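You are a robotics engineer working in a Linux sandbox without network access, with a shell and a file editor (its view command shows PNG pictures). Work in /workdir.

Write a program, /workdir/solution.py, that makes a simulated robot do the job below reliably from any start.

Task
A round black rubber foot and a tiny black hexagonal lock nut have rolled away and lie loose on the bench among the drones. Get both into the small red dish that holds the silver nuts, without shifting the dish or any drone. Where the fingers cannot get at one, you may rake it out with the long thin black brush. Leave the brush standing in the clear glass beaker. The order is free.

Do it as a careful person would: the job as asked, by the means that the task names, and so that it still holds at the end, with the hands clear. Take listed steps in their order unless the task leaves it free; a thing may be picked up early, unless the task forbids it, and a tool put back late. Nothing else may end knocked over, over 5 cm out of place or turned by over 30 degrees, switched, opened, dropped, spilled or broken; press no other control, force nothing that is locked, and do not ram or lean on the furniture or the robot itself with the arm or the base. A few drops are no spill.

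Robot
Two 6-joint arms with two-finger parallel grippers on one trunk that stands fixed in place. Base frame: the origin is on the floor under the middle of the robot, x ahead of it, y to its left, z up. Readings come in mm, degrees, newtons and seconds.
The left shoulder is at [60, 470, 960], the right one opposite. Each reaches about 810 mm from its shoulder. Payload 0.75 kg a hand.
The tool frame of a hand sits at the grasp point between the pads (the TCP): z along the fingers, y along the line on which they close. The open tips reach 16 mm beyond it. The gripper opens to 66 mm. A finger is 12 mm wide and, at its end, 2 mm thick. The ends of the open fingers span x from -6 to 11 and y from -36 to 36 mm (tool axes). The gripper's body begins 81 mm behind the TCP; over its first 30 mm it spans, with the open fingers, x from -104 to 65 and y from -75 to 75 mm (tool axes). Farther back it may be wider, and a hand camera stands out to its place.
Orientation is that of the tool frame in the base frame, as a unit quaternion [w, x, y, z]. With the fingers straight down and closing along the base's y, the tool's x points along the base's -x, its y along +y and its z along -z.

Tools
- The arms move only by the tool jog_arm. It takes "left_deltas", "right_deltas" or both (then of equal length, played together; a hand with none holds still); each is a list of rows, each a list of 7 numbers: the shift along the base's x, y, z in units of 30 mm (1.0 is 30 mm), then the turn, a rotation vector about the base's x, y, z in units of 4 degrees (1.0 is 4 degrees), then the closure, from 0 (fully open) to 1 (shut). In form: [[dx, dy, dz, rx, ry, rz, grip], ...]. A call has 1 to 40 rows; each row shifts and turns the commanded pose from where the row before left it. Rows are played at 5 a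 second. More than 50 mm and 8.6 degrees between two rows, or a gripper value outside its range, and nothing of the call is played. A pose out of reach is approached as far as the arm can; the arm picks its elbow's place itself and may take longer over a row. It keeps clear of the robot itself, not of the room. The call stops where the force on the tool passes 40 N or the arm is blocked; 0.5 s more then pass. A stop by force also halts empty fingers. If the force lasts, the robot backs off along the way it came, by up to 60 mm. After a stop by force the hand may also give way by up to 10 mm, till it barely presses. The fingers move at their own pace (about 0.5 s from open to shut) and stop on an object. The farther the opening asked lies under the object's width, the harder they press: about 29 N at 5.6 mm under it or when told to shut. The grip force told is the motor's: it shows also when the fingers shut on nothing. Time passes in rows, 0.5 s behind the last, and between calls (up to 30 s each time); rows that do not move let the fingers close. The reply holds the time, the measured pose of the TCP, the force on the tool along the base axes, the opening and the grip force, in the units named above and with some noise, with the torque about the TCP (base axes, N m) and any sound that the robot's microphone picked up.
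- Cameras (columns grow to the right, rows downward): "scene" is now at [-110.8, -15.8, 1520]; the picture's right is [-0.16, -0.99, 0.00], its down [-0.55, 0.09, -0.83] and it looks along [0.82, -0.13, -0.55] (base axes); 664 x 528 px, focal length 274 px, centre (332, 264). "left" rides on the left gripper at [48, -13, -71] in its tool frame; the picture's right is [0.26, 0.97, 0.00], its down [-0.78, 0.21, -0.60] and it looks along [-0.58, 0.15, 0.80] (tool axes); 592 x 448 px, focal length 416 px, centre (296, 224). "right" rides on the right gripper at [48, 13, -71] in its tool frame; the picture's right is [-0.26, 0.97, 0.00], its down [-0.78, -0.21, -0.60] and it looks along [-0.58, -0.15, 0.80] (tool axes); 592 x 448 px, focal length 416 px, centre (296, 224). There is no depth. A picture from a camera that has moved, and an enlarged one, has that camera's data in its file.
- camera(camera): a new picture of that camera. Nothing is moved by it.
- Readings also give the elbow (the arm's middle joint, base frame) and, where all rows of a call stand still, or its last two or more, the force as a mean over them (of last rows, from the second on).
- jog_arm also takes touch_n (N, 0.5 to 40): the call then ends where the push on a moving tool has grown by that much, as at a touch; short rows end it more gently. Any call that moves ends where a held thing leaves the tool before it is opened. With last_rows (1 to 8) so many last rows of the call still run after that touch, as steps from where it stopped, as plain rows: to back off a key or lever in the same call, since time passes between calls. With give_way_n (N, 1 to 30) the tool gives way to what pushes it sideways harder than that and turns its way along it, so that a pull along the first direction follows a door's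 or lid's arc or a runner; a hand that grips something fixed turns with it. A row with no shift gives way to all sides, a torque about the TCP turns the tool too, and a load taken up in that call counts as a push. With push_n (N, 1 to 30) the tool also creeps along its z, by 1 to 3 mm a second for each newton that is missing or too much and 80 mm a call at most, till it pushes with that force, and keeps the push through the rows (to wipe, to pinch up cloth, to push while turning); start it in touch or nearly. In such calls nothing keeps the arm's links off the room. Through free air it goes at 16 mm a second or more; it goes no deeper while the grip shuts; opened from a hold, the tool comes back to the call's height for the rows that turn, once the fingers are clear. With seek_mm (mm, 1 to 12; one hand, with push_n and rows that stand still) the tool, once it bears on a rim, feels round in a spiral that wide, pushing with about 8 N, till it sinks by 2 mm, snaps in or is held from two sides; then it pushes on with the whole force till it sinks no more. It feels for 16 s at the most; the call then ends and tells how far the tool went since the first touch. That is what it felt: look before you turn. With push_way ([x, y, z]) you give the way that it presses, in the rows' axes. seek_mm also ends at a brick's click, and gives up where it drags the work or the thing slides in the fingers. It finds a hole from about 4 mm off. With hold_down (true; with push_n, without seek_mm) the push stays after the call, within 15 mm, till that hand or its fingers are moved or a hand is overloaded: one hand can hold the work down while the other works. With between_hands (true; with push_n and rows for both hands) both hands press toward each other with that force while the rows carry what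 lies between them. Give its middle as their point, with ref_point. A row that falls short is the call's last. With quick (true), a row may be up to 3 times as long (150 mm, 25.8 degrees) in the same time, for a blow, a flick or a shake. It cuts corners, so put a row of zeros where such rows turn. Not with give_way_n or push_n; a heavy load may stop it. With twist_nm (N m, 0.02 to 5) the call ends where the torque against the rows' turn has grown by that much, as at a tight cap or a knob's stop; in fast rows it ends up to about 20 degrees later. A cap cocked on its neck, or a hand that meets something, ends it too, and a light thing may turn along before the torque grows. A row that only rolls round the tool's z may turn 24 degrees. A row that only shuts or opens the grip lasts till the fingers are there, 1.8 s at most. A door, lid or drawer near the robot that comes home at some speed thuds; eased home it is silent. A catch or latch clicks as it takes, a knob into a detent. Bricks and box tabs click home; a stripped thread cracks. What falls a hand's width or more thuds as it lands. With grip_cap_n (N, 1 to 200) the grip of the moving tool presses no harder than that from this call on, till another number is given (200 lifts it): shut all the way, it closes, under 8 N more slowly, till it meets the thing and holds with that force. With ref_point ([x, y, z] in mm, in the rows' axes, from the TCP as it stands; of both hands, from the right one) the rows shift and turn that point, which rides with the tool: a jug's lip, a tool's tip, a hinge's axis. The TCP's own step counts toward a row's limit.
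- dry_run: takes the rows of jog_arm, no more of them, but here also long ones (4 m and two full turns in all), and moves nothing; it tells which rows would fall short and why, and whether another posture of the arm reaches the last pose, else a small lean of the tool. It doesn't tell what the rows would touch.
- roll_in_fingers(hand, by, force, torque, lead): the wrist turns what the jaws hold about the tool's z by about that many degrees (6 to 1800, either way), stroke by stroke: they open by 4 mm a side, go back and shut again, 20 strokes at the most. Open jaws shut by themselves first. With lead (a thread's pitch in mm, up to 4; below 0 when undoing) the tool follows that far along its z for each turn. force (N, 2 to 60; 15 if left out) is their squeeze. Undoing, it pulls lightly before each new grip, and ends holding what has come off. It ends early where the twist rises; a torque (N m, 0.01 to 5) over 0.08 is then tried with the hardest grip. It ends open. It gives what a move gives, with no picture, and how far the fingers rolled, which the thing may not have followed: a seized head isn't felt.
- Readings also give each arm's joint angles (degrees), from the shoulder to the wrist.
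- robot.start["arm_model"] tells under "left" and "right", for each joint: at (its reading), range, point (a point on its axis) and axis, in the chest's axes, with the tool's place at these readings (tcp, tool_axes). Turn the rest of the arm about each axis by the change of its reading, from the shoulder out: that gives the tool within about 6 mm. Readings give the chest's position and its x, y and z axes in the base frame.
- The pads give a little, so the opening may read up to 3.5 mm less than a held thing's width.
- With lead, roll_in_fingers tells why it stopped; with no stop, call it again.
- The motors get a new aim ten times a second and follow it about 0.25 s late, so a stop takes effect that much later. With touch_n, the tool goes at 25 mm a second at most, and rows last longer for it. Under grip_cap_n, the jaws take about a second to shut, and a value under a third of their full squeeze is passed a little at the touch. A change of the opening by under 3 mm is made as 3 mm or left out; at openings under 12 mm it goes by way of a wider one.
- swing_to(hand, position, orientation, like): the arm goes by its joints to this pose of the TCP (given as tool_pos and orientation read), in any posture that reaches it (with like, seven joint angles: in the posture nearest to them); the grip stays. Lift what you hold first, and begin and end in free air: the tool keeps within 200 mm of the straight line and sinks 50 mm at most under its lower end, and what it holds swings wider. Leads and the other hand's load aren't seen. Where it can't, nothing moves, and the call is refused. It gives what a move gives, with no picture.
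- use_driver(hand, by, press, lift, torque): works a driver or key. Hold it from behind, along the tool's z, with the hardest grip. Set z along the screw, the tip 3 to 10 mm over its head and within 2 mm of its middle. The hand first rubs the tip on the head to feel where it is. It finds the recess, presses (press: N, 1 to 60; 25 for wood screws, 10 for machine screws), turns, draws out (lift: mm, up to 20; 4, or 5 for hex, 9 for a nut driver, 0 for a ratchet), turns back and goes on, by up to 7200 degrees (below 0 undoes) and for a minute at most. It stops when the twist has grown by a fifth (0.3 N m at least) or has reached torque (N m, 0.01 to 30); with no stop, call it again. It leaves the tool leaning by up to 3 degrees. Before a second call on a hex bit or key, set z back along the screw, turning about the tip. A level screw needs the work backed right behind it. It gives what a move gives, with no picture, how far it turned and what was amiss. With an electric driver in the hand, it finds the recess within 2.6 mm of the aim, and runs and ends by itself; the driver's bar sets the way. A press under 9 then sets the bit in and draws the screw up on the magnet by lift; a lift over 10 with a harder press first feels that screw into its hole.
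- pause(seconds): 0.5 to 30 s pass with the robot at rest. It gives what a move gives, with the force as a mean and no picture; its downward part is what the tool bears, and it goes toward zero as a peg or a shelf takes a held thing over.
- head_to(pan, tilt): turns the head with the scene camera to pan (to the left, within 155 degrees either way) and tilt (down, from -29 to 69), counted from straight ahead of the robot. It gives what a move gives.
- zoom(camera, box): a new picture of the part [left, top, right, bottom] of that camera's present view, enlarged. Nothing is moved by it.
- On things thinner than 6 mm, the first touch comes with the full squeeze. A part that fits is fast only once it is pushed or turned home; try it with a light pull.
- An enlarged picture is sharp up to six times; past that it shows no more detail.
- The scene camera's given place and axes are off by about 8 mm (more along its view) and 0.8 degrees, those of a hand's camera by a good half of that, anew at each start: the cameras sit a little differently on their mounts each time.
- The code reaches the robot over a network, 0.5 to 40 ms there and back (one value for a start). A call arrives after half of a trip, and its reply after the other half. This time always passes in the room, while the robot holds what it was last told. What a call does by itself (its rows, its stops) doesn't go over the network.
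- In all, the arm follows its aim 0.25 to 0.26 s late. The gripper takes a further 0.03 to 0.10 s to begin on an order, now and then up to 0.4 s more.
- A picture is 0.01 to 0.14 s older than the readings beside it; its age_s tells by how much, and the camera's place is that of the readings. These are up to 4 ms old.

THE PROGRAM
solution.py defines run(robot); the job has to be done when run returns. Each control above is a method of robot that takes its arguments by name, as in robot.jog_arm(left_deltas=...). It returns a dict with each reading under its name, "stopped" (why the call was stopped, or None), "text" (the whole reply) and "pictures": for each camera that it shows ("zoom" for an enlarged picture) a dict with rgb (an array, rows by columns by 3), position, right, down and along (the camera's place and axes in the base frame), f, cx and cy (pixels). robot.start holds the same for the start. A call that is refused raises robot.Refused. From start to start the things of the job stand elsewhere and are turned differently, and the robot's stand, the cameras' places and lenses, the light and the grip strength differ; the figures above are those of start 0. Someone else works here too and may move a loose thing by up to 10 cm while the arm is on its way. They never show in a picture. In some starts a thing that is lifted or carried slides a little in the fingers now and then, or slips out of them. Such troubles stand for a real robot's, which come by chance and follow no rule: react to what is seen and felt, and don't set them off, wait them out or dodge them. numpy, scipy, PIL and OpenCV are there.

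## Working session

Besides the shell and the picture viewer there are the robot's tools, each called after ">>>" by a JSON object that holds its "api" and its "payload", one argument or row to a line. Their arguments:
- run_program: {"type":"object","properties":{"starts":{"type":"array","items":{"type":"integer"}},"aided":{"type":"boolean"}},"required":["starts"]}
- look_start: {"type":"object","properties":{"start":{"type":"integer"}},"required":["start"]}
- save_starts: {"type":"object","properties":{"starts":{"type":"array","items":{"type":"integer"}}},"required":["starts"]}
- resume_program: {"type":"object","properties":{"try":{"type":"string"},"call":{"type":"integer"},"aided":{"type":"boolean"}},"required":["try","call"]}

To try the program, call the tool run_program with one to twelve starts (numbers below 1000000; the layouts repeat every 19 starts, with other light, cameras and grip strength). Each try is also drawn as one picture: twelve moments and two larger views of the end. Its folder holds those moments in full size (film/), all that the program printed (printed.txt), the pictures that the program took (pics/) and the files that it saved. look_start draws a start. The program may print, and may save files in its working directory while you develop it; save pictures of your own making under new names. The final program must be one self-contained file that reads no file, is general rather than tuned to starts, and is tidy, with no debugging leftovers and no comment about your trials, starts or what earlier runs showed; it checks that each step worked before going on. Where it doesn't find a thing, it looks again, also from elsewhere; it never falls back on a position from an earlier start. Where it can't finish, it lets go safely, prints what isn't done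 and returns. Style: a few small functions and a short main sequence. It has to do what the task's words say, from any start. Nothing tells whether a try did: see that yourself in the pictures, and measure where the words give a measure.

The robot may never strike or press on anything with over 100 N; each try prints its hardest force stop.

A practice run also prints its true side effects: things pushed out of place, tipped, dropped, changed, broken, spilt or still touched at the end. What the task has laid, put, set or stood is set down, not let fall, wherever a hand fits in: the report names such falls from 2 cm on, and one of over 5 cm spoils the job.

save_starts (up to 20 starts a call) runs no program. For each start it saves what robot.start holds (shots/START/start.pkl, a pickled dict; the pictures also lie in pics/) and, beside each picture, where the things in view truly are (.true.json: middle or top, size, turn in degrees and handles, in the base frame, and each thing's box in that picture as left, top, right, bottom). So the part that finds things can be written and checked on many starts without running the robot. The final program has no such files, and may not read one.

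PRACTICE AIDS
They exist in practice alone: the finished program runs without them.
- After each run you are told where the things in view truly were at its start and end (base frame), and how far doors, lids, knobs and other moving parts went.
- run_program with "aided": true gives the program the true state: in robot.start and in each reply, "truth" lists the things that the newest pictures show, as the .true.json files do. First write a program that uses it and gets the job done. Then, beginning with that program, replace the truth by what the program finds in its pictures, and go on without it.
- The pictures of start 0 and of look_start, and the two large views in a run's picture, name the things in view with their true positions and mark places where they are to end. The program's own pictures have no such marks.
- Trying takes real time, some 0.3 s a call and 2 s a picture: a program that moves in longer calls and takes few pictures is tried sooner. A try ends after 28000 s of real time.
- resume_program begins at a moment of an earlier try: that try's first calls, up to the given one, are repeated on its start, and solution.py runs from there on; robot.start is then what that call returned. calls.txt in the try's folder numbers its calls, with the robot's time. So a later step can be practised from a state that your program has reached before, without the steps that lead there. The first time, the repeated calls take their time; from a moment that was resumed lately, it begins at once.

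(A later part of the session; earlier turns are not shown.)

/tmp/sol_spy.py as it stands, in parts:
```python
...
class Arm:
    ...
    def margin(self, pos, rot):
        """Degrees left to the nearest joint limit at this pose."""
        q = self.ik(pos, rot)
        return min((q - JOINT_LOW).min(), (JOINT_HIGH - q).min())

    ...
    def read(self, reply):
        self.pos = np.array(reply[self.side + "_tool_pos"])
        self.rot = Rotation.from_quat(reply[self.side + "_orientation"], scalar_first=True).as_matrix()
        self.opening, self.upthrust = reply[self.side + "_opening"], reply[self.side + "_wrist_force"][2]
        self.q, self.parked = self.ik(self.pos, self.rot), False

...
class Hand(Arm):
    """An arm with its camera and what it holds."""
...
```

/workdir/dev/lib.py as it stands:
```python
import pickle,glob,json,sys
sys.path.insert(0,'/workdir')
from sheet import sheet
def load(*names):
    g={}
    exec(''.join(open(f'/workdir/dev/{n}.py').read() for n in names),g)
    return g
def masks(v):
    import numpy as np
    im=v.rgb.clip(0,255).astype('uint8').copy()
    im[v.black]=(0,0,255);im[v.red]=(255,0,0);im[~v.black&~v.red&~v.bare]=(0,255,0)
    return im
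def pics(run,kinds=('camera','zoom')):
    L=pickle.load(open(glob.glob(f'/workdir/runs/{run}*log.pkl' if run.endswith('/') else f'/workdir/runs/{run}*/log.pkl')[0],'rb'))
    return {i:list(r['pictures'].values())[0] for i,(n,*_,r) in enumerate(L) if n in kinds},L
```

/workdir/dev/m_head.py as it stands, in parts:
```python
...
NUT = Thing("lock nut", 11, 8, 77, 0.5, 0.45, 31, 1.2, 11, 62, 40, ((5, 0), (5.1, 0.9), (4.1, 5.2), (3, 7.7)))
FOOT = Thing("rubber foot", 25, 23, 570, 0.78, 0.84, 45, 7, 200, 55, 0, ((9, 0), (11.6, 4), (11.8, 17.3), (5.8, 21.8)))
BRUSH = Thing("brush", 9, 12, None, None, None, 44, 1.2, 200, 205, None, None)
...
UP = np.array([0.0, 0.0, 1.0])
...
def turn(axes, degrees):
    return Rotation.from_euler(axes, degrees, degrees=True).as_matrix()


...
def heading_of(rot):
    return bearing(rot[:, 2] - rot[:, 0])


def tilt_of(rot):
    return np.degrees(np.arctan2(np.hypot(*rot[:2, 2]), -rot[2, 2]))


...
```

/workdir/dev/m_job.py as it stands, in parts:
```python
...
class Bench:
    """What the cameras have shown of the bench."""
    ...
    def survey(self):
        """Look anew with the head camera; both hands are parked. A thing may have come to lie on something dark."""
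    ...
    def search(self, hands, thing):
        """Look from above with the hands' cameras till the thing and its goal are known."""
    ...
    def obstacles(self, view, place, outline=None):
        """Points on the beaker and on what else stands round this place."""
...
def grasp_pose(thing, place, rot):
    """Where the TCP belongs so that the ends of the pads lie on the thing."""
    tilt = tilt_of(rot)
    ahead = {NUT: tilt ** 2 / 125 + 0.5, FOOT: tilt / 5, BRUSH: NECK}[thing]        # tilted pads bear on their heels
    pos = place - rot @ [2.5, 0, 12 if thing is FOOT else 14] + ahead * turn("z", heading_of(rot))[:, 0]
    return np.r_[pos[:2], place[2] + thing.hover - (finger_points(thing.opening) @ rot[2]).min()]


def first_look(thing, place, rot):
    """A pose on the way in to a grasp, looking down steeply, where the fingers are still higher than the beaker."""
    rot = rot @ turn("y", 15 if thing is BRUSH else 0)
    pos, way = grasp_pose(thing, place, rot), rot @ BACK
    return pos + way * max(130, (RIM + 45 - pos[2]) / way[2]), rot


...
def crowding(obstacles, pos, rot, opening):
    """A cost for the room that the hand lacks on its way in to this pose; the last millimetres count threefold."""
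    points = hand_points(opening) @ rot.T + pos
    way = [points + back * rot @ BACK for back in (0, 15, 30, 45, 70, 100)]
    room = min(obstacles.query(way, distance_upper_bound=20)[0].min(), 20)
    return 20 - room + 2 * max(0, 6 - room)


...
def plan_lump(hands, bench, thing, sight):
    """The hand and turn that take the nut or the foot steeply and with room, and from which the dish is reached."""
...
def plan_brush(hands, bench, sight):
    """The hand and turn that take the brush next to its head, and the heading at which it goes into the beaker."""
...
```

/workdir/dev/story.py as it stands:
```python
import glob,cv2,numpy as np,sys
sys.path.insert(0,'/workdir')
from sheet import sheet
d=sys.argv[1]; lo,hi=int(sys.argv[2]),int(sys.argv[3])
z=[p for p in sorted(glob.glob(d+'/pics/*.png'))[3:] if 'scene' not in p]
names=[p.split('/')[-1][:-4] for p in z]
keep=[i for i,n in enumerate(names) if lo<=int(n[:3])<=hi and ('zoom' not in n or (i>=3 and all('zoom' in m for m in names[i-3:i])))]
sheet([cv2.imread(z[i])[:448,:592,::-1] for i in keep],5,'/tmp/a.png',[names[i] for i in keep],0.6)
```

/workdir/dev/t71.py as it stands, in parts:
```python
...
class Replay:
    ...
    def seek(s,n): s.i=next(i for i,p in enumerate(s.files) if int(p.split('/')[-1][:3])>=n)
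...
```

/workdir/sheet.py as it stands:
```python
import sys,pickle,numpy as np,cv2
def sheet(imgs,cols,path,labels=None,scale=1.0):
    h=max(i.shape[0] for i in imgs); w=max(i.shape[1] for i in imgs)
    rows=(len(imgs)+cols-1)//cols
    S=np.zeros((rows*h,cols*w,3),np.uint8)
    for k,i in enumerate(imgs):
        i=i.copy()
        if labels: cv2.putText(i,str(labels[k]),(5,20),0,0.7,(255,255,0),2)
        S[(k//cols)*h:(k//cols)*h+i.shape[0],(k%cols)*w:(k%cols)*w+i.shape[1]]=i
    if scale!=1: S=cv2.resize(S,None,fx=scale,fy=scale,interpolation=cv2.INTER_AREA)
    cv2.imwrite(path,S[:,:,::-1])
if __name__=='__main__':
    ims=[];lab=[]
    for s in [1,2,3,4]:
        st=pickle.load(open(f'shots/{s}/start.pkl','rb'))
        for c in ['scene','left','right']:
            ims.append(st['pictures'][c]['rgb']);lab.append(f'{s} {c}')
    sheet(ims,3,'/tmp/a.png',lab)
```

View /tmp/a.png

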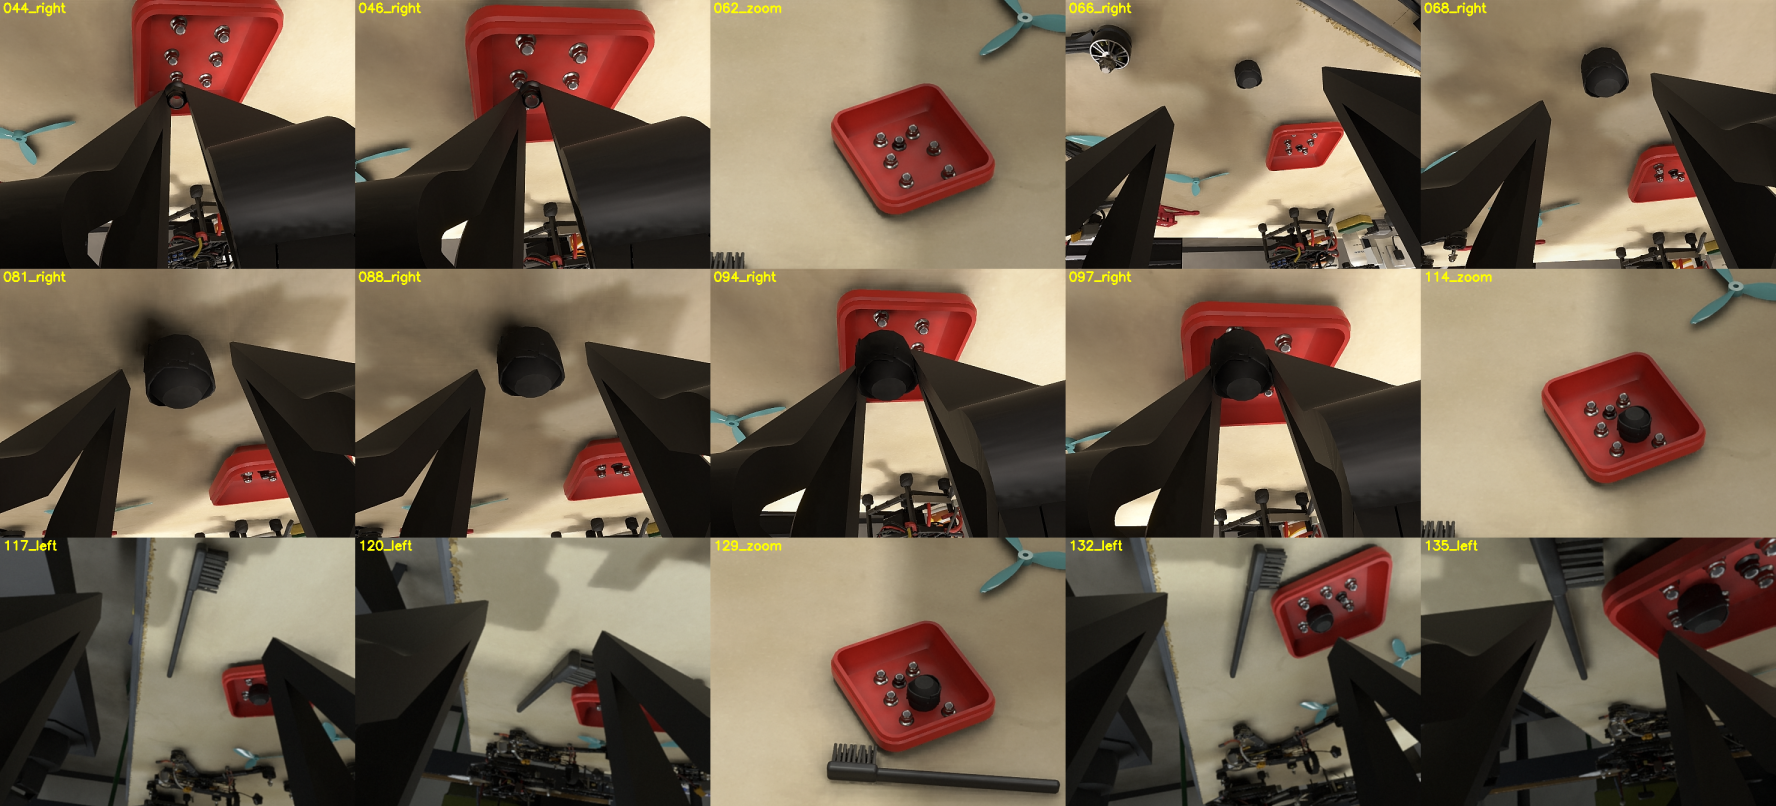

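```bash
cd /workdir; python dev/story.py runs/049_start127 0 162; cp /tmp/a.png /tmp/b.png; python dev/story.py runs/049_start124 80 145
```

```text
(no output)
```

View /tmp/b.png

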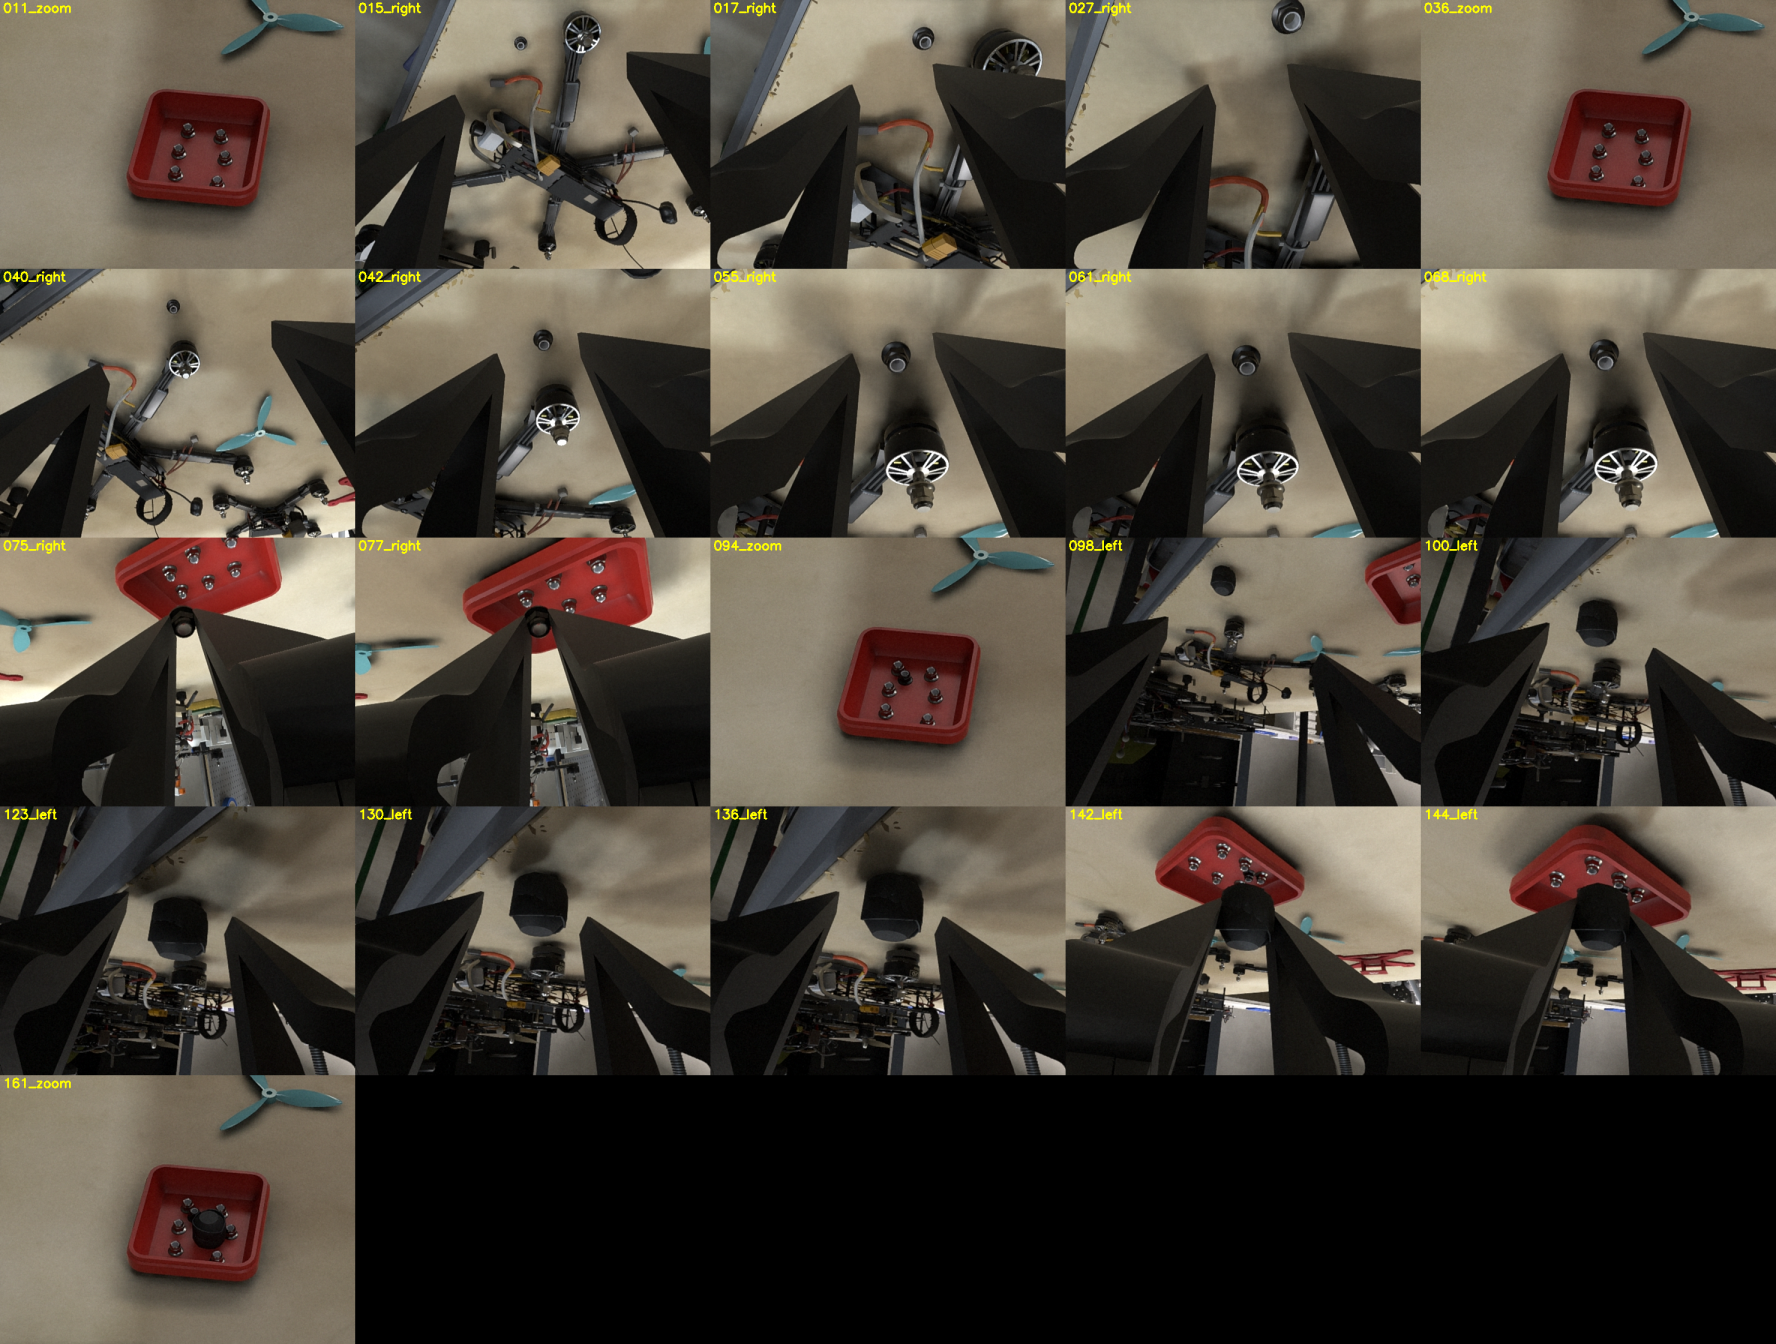

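View /tmp/a.png

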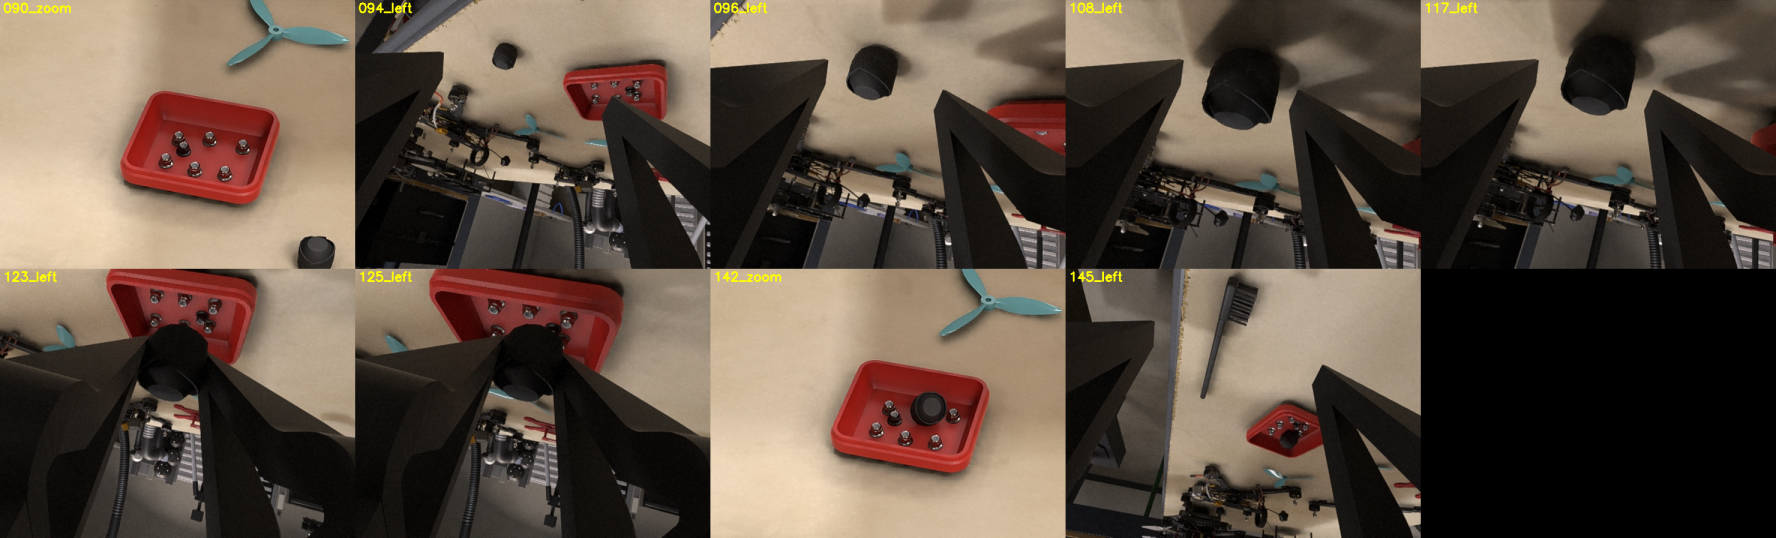

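```bash
cd /workdir/dev; cat > t91.py <<'EOF'
from t71 import *
import sys
def show(run,n,thing,ops):
    r=Replay(run);b=Bench(r);hands=[Hand(r,s) for s in('left','right')]
    if n>7: r.seek(n);b.survey()
    s=b.sights[thing][0]
    if thing is BRUSH: h,rot,_=plan_brush(hands,b,s)
    else: h,rot=plan_lump(hands,b,thing,s)
    ob=b.obstacles(s.view,s.place,s.outline)
    print(run,n,thing.name,s.place,h.side,round(heading_of(rot)),round(tilt_of(rot)),[(o,round(crowding(ob,grasp_pose(thing,s.place,rot),rot,o),1)) for o in ops],flush=True)
show('049_start128',125,BRUSH,(44,38,32,26,22))
show('049_start128',110,BRUSH,(44,38,32,26,22))
show('049_start133',7,BRUSH,(44,38,32,26,22))
show('049_start130',7,BRUSH,(44,38,32,26,22))
for k in range(122,134): show(f'049_start{k}',7,NUT,(31,28,25,22))
show('046_start114',59,NUT,(31,28,25,22))
for k in range(122,134): show(f'049_start{k}',7,FOOT,(45,42,39,36))
EOF
python t91.py; cat build.sh; cat spy.py 2>/dev/null | head -80; ls
```

```text
049_start128 125 brush [372.4   8.9 900. ] left -92 34 [(44, np.float64(29.2)), (38, np.float64(28.2)), (32, np.float64(29.1)), (26, np.float64(27.0)), (22, np.float64(21.6))]
049_start128 110 brush [331.3  97.8 900. ] left -91 30 [(44, 0), (38, 0), (32, 0), (26, 0), (22, 0)]
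049_start133 7 brush [396.1 136.9 900. ] left -91 30 [(44, 0), (38, 0), (32, 0), (26, 0), (22, 0)]
049_start130 7 brush [335.  204.6 900. ] left -91 30 [(44, 0), (38, 0), (32, 0), (26, 0), (22, 0)]
049_start122 7 lock nut [ 438.5 -275.3  900. ] right -43 0 [(31, np.float64(13.5)), (28, np.float64(13.4)), (25, np.float64(13.5)), (22, np.float64(13.3))]
049_start123 7 lock nut [ 386.  -262.6  900. ] right -58 0 [(31, np.float64(10.9)), (28, np.float64(10.6)), (25, np.float64(11.0)), (22, np.float64(11.4))]
049_start124 7 lock nut [ 409.8 -242.   900. ] right -57 0 [(31, np.float64(12.0)), (28, np.float64(10.8)), (25, np.float64(9.7)), (22, np.float64(9.7))]
049_start125 7 lock nut [ 453.  -318.4  900. ] right -49 0 [(31, np.float64(13.3)), (28, np.float64(13.7)), (25, np.float64(13.7)), (22, np.float64(13.7))]
049_start126 7 lock nut [ 351.6 -309.   900. ] right -51 0 [(31, np.float64(13.4)), (28, np.float64(12.4)), (25, np.float64(12.3)), (22, np.float64(13.0))]
049_start127 7 lock nut [ 383.9 -218.   900. ] right -42 0 [(31, np.float64(12.4)), (28, np.float64(12.0)), (25, np.float64(12.5)), (22, np.float64(13.2))]
049_start128 7 lock nut [ 348.8 -308.3  900. ] right -51 0 [(31, np.float64(12.7)), (28, np.float64(11.5)), (25, np.float64(11.2)), (22, np.float64(11.4))]
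049_start129 7 lock nut [ 375.1 -270.3  900. ] right -48 5 [(31, np.float64(11.2)), (28, np.float64(10.9)), (25, np.float64(11.2)), (22, np.float64(11.3))]
049_start130 7 lock nut [ 357.7 -210.2  900. ] right 111 0 [(31, np.float64(13.8)), (28, np.float64(13.7)), (25, np.float64(14.0)), (22, np.float64(13.9))]
049_start131 7 lock nut [ 356.9 -256.9  900. ] right -44 0 [(31, np.float64(12.4)), (28, np.float64(12.9)), (25, np.float64(13.1)), (22, np.float64(12.9))]
049_start132 7 lock nut [ 304.4 -166.9  900. ] right 131 0 [(31, np.float64(13.4)), (28, np.float64(11.9)), (25, np.float64(10.5)), (22, np.float64(9.3))]
049_start133 7 lock nut [ 416.4 -278.4  900. ] right -52 0 [(31, np.float64(11.3)), (28, np.float64(11.2)), (25, np.float64(12.1)), (22, np.float64(12.8))]
046_start114 59 lock nut [ 440.9 -220.8  900. ] right -57 0 [(31, np.float64(11.3)), (28, np.float64(12.6)), (25, np.float64(13.9)), (22, np.float64(17.0))]
049_start122 7 rubber foot [ 496.5 -167.4  900. ] right -5 35 [(45, 0), (42, 0), (39, 0), (36, 0)]
049_start123 7 rubber foot [ 381.7 -165.   900. ] right 23 25 [(45, 0), (42, 0), (39, 0), (36, 0)]
049_start124 7 rubber foot [415.7 -69.  900. ] left -57 35 [(45, 0), (42, 0), (39, 0), (36, 0)]
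049_start125 7 rubber foot [ 480.8 -229.   900. ] right 80 20 [(45, 0), (42, np.float64(0.9)), (39, np.float64(2.0)), (36, np.float64(3.0))]
049_start126 7 rubber foot [ 329.  -205.6  900. ] right 45 15 [(45, 0), (42, 0), (39, 0), (36, 0)]
049_start127 7 rubber foot [ 349.9 -107.7  900. ] left -63 35 [(45, 0), (42, 0), (39, 0), (36, 0)]
049_start128 7 rubber foot [ 366.7 -159.1  900. ] right 45 20 [(45, 0), (42, 0), (39, 0), (36, 0)]
049_start129 7 rubber foot [386.9 -40.9 900. ] right 53 15 [(45, 0), (42, 0), (39, 0), (36, 0)]
049_start130 7 rubber foot [401.   48.9 900. ] right 57 25 [(45, np.float64(10.2)), (42, np.float64(8.9)), (39, np.float64(7.5)), (36, np.float64(6.1))]
049_start131 7 rubber foot [321.1 -47.8 900. ] left -63 15 [(45, 0), (42, 0), (39, 0), (36, 0)]
049_start132 7 rubber foot [358.6 -27.3 900. ] left -59 15 [(45, 0), (42, 0), (39, 0), (36, 0)]
049_start133 7 rubber foot [ 490.1 -180.8  900. ] right 34 25 [(45, 0), (42, 0), (39, 0), (36, 0)]
cd /workdir; cat dev/m_head.py dev/m_see.py dev/m_arm.py dev/m_job.py ${1:+dev/$1.py} dev/spy.py > solution.py; python -m py_compile solution.py

# ---------------- development only ----------------
import pickle as _pickle, time as _time, traceback as _tb
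class Spy:
    def __init__(s, robot):
        s._r = robot; s.start = robot.start; s.Refused = robot.Refused; s.log = [('start', {}, robot.start)]; s.truth = {}; s._t(robot.start); s.last=robot.start
    def _t(s, r):
        for t in r.get('truth') or []:
            s.truth[t['name']] = t
    def __getattr__(s, name):
        f = getattr(s._r, name)
        def call(**kw):
            r = f(**kw); s._t(r); s.log.append((name, kw, r))
            if 'clock' in r: s.last=r
            return r
        return call
    def dump(s): _pickle.dump(s.log, open('log.pkl', 'wb'))
def dbg(*a): print('[%d %.0f]'%(len(_spy.log)-1,_spy.last['clock']),*[str(x).replace('array','').replace('np.float64','') for x in a])
def _truth(name, found):
    t=_spy.truth.get({'brush':'flux brush'}.get(name,name))
    return t and ('true',t['centre'],t['tilt'],(found-t['centre']))
def _in_dish(name):
    t,d=_spy.truth.get(name),_spy.truth.get('nut dish')
    if t and d:
        p=(np.array(t['centre'])-d['centre'])@turn('z',d['yaw']); return 'err',min((p*s-_S['spot'] for s in (1,-1)),key=lambda e:np.linalg.norm(e[:2]))[:2],'z',t['foot_top_z'][0],'tilt',t['tilt'],'dish',d['centre'][:2]
def _end():
    t,b=_spy.truth.get('flux brush'),_spy.truth.get('lab beaker')
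    return t and b and ('brush-beaker',np.array(t['centre'])-b['centre'],t['foot_top_z'],'tilt',t['tilt'],'beaker',b['centre'],b['tilt'])
_S={}
def _after(owner,name):
    def deco(note):
        f=owner[name] if isinstance(owner,dict) else getattr(owner,name)
        def g(*a,**k):
            r=f(*a,**k)
            try: note(r,*a,**k)
            except Exception: print('spy',_tb.format_exc())
            return r
        if isinstance(owner,dict): owner[name]=g
        else: setattr(owner,name,g)
    return deco
_G=globals()
def _hr(hand,rot,place): return hand.side,'tilt',round(tilt_of(rot)),'swing',round((heading_of(rot)-bearing(place-hand.shoulder)+180)%360-180),'elbow',round(hand.ik(place+10*UP,rot)[2])
@_after(Bench,'add')
def _(r,b,cam,*a): dbg('bench',cam,'beaker',b.beaker,'dish',b.dish and (b.dish.middle[:2],round(b.dish.seen)),'sights',[[s.place[:2].round().tolist() for s in v] for v in b.sights.values()],'placed',[t.name[0] for t in b.placed])
@_after(_G,'dish_contents')
def _(r,*a): dbg('contents',*[t.name[0]+'(%d,%d)'%tuple(s[:2]) for t,s in r])
@_after(_G,'cheapest')
def _(r,plans,c): _S['cost']=round(min(p[0] for p in plans),1)
@_after(_G,'plan_lump')
def _(r,hands,b,t,s): dbg('plan',t.name,_S['cost'],*_hr(*r,s.place))
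@_after(_G,'plan_brush')
def _(r,hands,b,s): dbg('plan brush',_S['cost'],*_hr(*r[:2],s.place),'inward',round(r[2]))
@_after(_G,'plan_spot')
def _(r,h,b,s): _S['spot']=r[0];dbg('spot',r[0],_S['cost'],*_hr(h,r[1],b.dish.middle))
@_after(_G,'match_lump')
def _(r,*a,**k): _S['score']=round(100*r[1])
@_after(_G,'track')
def _(r,v,t,p,rot): dbg('track',r[0]-p,_S['score'] if t is not BRUSH else round(heading_of(r[1])-heading_of(rot),1))
@_after(_G,'locate')
def _(r,v,t,p): dbg('locate',t.name,r-p,_truth(t.name,r))
@_after(Hand,'look')
def _(r,h):
    if h.load is None: dbg('mount',h.mounts.reshape(-1,3)[h.evidence.argmax()])
@_after(Arm,'touch_down')
def _(r,h): dbg('touch',round(h.tip_height(),1),_spy.last[h.side+'_wrist_force'],_end() if h.load and h.load.thing is BRUSH else '')
@_after(_G,'centre')
def _(r,h,t,p,rot): dbg('centred',round(r[2],1),(grasp_pose(t,r,rot)-h.pos)@turn('z',heading_of(rot)))
@_after(Hand,'grasp')
def _(r,h,t): dbg('grasped',t.name,h.opening,_spy.last[h.side+'_finger_force'])
@_after(_G,'plan_twist')
def _(r,h,b,s,rot): dbg('twist',r is not None and round(heading_of(r)-heading_of(rot)))
@_after(_G,'pick')
def _(r,h,b,t,*a): dbg('lifted',t.name,h.opening,'base',h.load.base,'shift',r)
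@_after(_G,'fit_dish')
def _(r,v,m,yaw):
    if _S.get('held'): dbg('dish',r.middle-m,'twist',Rotation.from_matrix(r.rot@turn('z',-yaw)).as_rotvec(degrees=True),'seen',round(r.seen),_truth('nut dish',r.middle))
_sd=sight_dish
def sight_dish(*a):
    _S['held']=1
    try: return _sd(*a)
bak36
bak40
bak44
bak49
base0.py
brief.sh
build.sh
calls.py
cols.py
drop.py
e.py
e2.py
e3.py
ed.py
exp.py
fin.py
kin0.py
lagan.py
lib.py
m_arm.py
m_head.py
m_job.py
m_see.py
m_view.py
mos.py
mt.py
old1
pnp0.py
replay.py
res.py
show.py
spy.py
story.py
t1.py
t10.py
t11.py
t12.py
t13.py
t14.py
t15.py
t16.py
t17.py
t18.py
t19.py
t2.py
t20.py
t21.py
t22.py
t23.py
t24.py
t25.py
t26.py
t27.py
t28.py
t29.py
t3.py
t30.py
t31.py
t32.py
t33.py
t34.py
t35.py
t36.py
t37.py
t38.py
t39.py
t4.py
t40.py
t41.py
t5.py
t50.py
t51.py
t52.py
t53.py
t54.py
t55.py
t56.py
t57.py
t58.py
t59.py
t6.py
t60.py
t61.py
t62.py
t63.py
t64.py
t65.py
t66.py
t67.py
t68.py
t69.py
t7.py
t70.py
t71.py
t72.py
t73.py
t74.py
t75.py
t76.py
t77.py
t78.py
t79.py
t8.py
t80.py
t81.py
t82.py
t9.py
t90.py
t91.py
tips.py
x1.py
x2.py
x3.py
```

```bash
cd /workdir; ls runs | cut -c1-3 | uniq -c | tail -22 | tr '\n' ' '; ls runs/042_start99; sed -n 1,60p runs/042_start92/dev.txt | cut -c1-200; cat dev/drop.py; sed -n 80,140p dev/spy.py
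```

```text
      6 028       5 029       8 030       8 031      10 032      10 033      12 034      12 035      12 036       1 037       1 038       1 039      10 040       8 041       8 042       1 043       1 044      10 045      12 046       1 047       6 048      12 049 calls.txt
dev.txt
film
film.png
log.pkl
pics
printed.txt
solution.py
[10 9] contents s(-1,-18) s(22,-16) s(-21,11) s(28,16) s(-24,-15) s(2,17)
[10 9] bench scene beaker [412. 138. 995.] dish (([473.4, -16.9]), 322) sights [[[360.0, -209.0]], [[400.0, 47.0]], [[334.0, 200.0]]] placed []
[10 9] plan lock nut 17.1 right tilt 0 swing 90 elbow 102
[13 16] mount [ 60.8  15.1 -77.6]
[13 16] locate lock nut [-8.7 -3.1  0. ] ('true', [360.0, -213.0, 904.0], 0, ([-9.1,  0.7, -4. ]))
[13 16] track [-0.1 -0.1  0. ] 73
[15 19] mount [ 54.8  10.1 -67.2]
[15 19] track [5.6 1.4 0. ] 79
[25 31] touch 900.9 [-2.6, -2.3, 6.0] 
[26 31] mount [ 54.8  10.1 -67.2]
[26 31] track [ 1.7 -2.   0. ] 72
[31 36] mount [ 54.8  10.1 -67.2]
[31 36] track [0.2 0.4 0. ] 74
[31 36] centred 900.9 [ 1.2 -1.1  0.2]
[33 41] grasped lock nut 10.0 11.1
[34 43] twist -25 13.4
[35 43] mount [ 54.8  10.1 -67.2]
[35 43] track [-0.9 -1.1  0. ] 66
[40 49] mount [ 54.8  10.1 -67.2]
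[40 49] track [ 0.4 -2.1  0. ] 64
[45 55] mount [ 54.8  10.1 -67.2]
[45 55] track [ 0.4 -0.3  0. ] 69
[45 55] centred 900.9 [-0.4 -0.6  0.3]
[47 59] grasped lock nut 10.2 11.1
[48 61] lifted lock nut 10.1 base [ 3.8 -0.  15.9] shift [-1.1 -7.3  0.9]
[48 61] spot [-14.  -2.   0.] -5.7 right tilt 21 swing -5 elbow 56
[50 66] dish [3.4 4.2 1. ] twist [1.3 1.1 1.2] seen 227 ('true', [480.0, -20.0, 911.0], 0, ([-4.3,  0.1, -9.1]))
[52 68] dish [-0.9  1.5  0.3] twist [1.5 1.2 1.1] seen 238 ('true', [480.0, -20.0, 911.0], 0, ([-2.4, -1.3, -9.2]))
[57 74] letting go lock nut 10.1 ('err', ([0., 0.]), 'z', 908.0, 'tilt', 22, 'dish', [480.0, -20.0])
[59 77] left lock nut ('err', ([12., -4.]), 'z', 899.0, 'tilt', 98, 'dish', [480.0, -20.0])
[67 84] contents l(-1,-5) l(-6,-7) s(22,-16) s(-21,11) s(-24,-15) s(28,16) s(2,17) s(-1,-18)
[67 84] bench scene beaker [412. 138. 995.] dish (([473.4, -16.8]), 322) sights [[], [[400.0, 47.0]], [[334.0, 200.0]]] placed ['l']
[67 84] plan rubber foot 20.0 right tilt 25 swing 0 elbow 61
[70 90] mount [ 54.8  10.1 -67.2]
[70 90] locate rubber foot [3.  1.7 0. ] ('true', [404.0, 45.0, 911.0], 0, ([ -1.2,   3.9, -11. ]))
[70 90] track [0. 0. 0.] 98
[72 94] mount [ 54.8  10.1 -67.2]
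[72 94] track [ 3.6 -3.4  0. ] 96
[81 104] touch 903.5 [-10.7, -13.8, -0.9] 
[82 104] mount [ 54.8  10.1 -67.2]
[82 104] track [ 0.3 -3.   0. ] 95
[89 112] mount [ 54.8  10.1 -67.2]
[89 112] track [0.6 1.4 0. ] 93
[89 112] centred 903.5 [ 1.2  0.5 -1.4]
[91 116] grasped rubber foot 21.7 22.9
[92 118] lifted rubber foot 21.7 base [11.6 -0.  22.5] shift [ 4.9 -6.1  3.5]
[92 118] spot [16.  2.  0.] -1.8 right tilt 25 swing 0 elbow 64
[94 120] dish [-0.8  2.7 -1.8] twist [1.4 1.  1.2] seen 199 ('true', [480.0, -20.0, 911.0], 0, ([-2.5, -0.2, -9.3]))
[96 121] dish [-0.9  2.  -0.4] twist [1.6 0.8 1.2] seen 204 ('true', [480.0, -20.0, 911.0], 0, ([-1.2, -1.3, -9.8]))
[101 128] letting go rubber foot 21.7 ('err', ([1., 1.]), 'z', 904.0, 'tilt', 1, 'dish', [480.0, -20.0])
[103 132] left rubber foot ('err', ([1., 1.]), 'z', 902.0, 'tilt', 0, 'dish', [480.0, -20.0])
[111 138] contents r(18,2) l(-1,-8) l(-6,-9) s(-21,11) s(-24,-15) s(2,17) s(29,19)
[111 138] bench scene beaker [412. 138. 995.] dish (([473.4, -16.9]), 325) sights [[], [], [[334.0, 200.0]]] placed ['r', 'l']
[111 138] plan brush 1.0 left tilt 30 swing -46 elbow 122 inward -63
[114 144] mount [ 44.8  -9.3 -62.8]
[114 144] locate brush [  2.8 -18.5   0. ] ('true', [347.0, 152.0, 906.0], 90, ([-10.2,  29.3,  -6. ]))
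[114 144] track [0. 0. 0.] 1.8
[116 147] mount [ 43.7  -9.3 -60. ]
[116 147] track [7.5 6.2 0. ] 1.4
[123 155] touch 907.5 [-1.0, 3.8, 9.3] 

_D={'n':0};_rng=np.random.default_rng();ROUNDS=5
_pd0=put_in_dish
def put_in_dish(hand,bench,shift):
    if _D['n']<4:
        home=_D.setdefault('home',hand.load.pos.copy())
        way=(bench.dish.middle+shift-home)*[1,1,0];way/=np.linalg.norm(way)
        rail=_D['n']==3
        target=home+[-65,_rng.uniform(10,70),12] if rail else home+way*_rng.uniform(0,110)+62*UP
        hand.line(np.r_[target[:2],home[2]+62],hand.rot);hand.line(target,hand.rot)
        hand.load=None;hand.open_to(hand.opening+6);_D['n']+=1
        t=_spy.truth
        dbg('DROP',_D['n'],'drone',[v['centre'] for k,v in t.items() if k=='long-range drone'],'dish',t['nut dish']['centre'])
        raise Trouble('test drop')
    _pd0(hand,bench,shift)
_br0=bring
def bring(hands,bench,thing):
    if thing is not NUT: bench.placed.add(thing);return
    _br0(hands,bench,thing)
    try: return _sd(*a)
    finally: _S['held']=0
_lg=Hand.let_go
def _let_go(h,w):
    t=h.load and h.load.thing
    if t: dbg('letting go',t.name,h.opening,_end() if t is BRUSH else 'spot' in _S and _in_dish(t.name));_S['thing']=t
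    _lg(h,w)
Hand.let_go=_let_go
@_after(_G,'put_in_dish')
def _(r,*a): dbg('left',_S['thing'].name,_in_dish(_S['thing'].name))
@_after(_G,'brush_end')
def _(r,v,b,e): dbg('end',r,'expected',e,_end())
@_after(_G,'put_in_beaker')
def _(r,*a): dbg('released',_end())
_run = run
def run(robot):
    np.set_printoptions(suppress=True, precision=1, linewidth=200)
    global _spy
    _spy = spy = Spy(robot)
    import sys
    out=sys.stdout; sys.stdout=open('dev.txt','w')
    try: _run(spy)
    except Exception: print(_tb.format_exc())
    finally:
        spy.dump(); sys.stdout.close(); sys.stdout=out
```

```bash
cd /workdir; python - <<'EOF'
import glob,re,numpy as np
E={'lock nut':[],'rubber foot':[]}
for f in sorted(glob.glob('runs/03[0-9]_start*/dev.txt')+glob.glob('runs/04[0-4]_start*/dev.txt')):
    L=open(f).read().split('\n');thing=None
    for i,l in enumerate(L):
        m=re.search(r'plan (lock nut|rubber foot|brush)',l)
        if m: thing=m[1]
        if ' touch ' in l and thing in E and i+2<len(L) and ' track ' in L[i+2]:
            v=re.search(r'track \[(.*?)\]',L[i+2])[1].split();E[thing].append(np.hypot(float(v[0]),float(v[1])))
for k,v in E.items(): print(k,len(v),np.percentile(v,[50,80,90,95,99,100]).round(1))
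EOF
```

```text
lock nut 100 [1.8 2.9 4.  4.7 5.5 5.8]
rubber foot 99 [ 2.2  4.1  4.6  6.3  8.6 11.2]
```

```bash
cd /workdir/dev; cat > t92.py <<'EOF'
from t71 import *
r=Replay('049_start128');b=Bench(r);hands=[Hand(r,s) for s in('left','right')]
r.seek(125);b.survey();s=b.sights[BRUSH][0];ob=b.obstacles(s.view,s.place,s.outline);h=hands[0]
for neck in (-10,0,10,20):
  for op in (44,23):
    row=[]
    for tilt in (20,30):
      for lean in (-16,-8,0,8,16):
        rot=turn("ZXY",[s.heading,lean,180-tilt]);pos=grasp_pose(BRUSH,s.place+neck*turn('z',s.heading)[:,0],rot)
        row.append('%3d%s'%(crowding(ob,pos,rot,op),' ' if min(h.margin(pos,rot),h.margin(*first_look(BRUSH,s.place,rot)),h.margin(pos+205*UP,rot))>3 else 'x'))
    print(neck,op,*row)
EOF
python t92.py; grep -h "touch.*brush-beaker" ../runs/04[0-2]*/dev.txt | cut -c1-60 | head -20
```

```text
-10 44  30x  30x  30x  29x  27x  29x  28x  28x  29   29 
-10 23  26x  25x  23x  20x  22x  28x  26x  22x  19   19 
0 44  29x  27x  29x  30x  29x  28x  27x  29x  29x  29 
0 23  29x  29x  27x  22x  25x  28x  28x  25x  22x  22 
10 44  30x  31x  31x  30x  29x  29x  30x  29x  29x  27 
10 23  24x  22x  24x  26x  19x  30x  28x  26x  23x  20 
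20 44  28x  26x  25x  25x  22x  28x  29x  30x  28x  24x
20 23  20x  20x  20x  13x  10x  29x  30x  28x  15x  12x
[127 163] touch 1008.6 [-0.7, 1.9, 2.2] ('brush-beaker', ([-
[132 167] touch 1006.8 [-2.4, 2.2, 1.8] ('brush-beaker', ([-
[168 212] touch 1007.9 [-2.1, 0.5, 3.0] ('brush-beaker', ([-
[203 246] touch 1005.3 [-2.8, 1.6, 3.3] ('brush-beaker', ([-
[168 213] touch 1008.8 [0.1, -0.3, 3.4] ('brush-beaker', ([ 
[134 167] touch 1001.4 [0.1, -1.5, 0.4] ('brush-beaker', ([-
[134 167] touch 1001.4 [-2.5, -0.2, 3.2] ('brush-beaker', ([
[128 166] touch 1008.0 [-1.9, 1.7, 2.7] ('brush-beaker', ([-
[219 279] touch 1001.9 [1.7, 1.4, 0.5] ('brush-beaker', ([ 4
[162 197] touch 1000.1 [0.3, -0.6, 3.4] ('brush-beaker', ([ 
[140 184] touch 1006.6 [-2.3, 0.1, 2.9] ('brush-beaker', ([-
[143 186] touch 1011.3 [4.0, -1.6, 3.4] ('brush-beaker', ([-
[147 185] touch 1008.9 [-2.2, -1.2, 2.5] ('brush-beaker', ([
[140 179] touch 1002.4 [2.7, 0.9, 0.9] ('brush-beaker', ([ 2
[148 191] touch 1007.5 [-5.3, 3.1, 3.1] ('brush-beaker', ([-
[147 183] touch 1014.7 [-6.1, 1.0, 2.1] ('brush-beaker', ([-
[154 192] touch 1004.6 [0.4, -2.1, 3.2] ('brush-beaker', ([ 
[138 173] touch 1003.4 [-0.7, 2.0, 1.5] ('brush-beaker', ([-
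[143 182] touch 1000.2 [-2.2, 1.5, 2.5] ('brush-beaker', ([-
[128 165] touch 1007.1 [-2.4, 1.6, 1.7] ('brush-beaker', ([-
```

```bash
cd /workdir/dev; cat res.py; cat ed.py; cd ..; python dev/story.py runs/049_start131 22 200
```

```text
class _Replay:
    def __init__(s,L): s.L,s.i=L,0;s.start=L[0][2]
    def nxt(s,**k):
        while s.L[s.i][0] not in('camera','zoom'): s.i+=1
        r=s.L[s.i][2];s.i+=1;return r
    camera=zoom=nxt
    def head_to(s,**k): pass
_init=Bench.__init__
def _new(b,robot):
    import pickle
    _init(b,_Replay(pickle.load(open('/workdir/runs/042_start99/log.pkl','rb'))))
    b.robot=robot;b.lifted={NUT};b.survey()
Bench.__init__=_new
_hinit=Hand.__init__
def _hnew(h,robot,side):
    robot.start.setdefault('pictures',{})[side]=robot.camera(camera=side)['pictures'][side]
    _hinit(h,robot,side)
Hand.__init__=_hnew
def sub(f,a,b):
    f='/workdir/dev/'+f;s=open(f).read(); assert s.count(a)==1,(f,a,s.count(a)); open(f,'w').write(s.replace(a,b))
def between(f,a,b,new):
    f='/workdir/dev/'+f;s=open(f).read(); i=s.index(a); j=s.index(b,i+1) if b else len(s); open(f,'w').write(s[:i]+new+s[j:])
```

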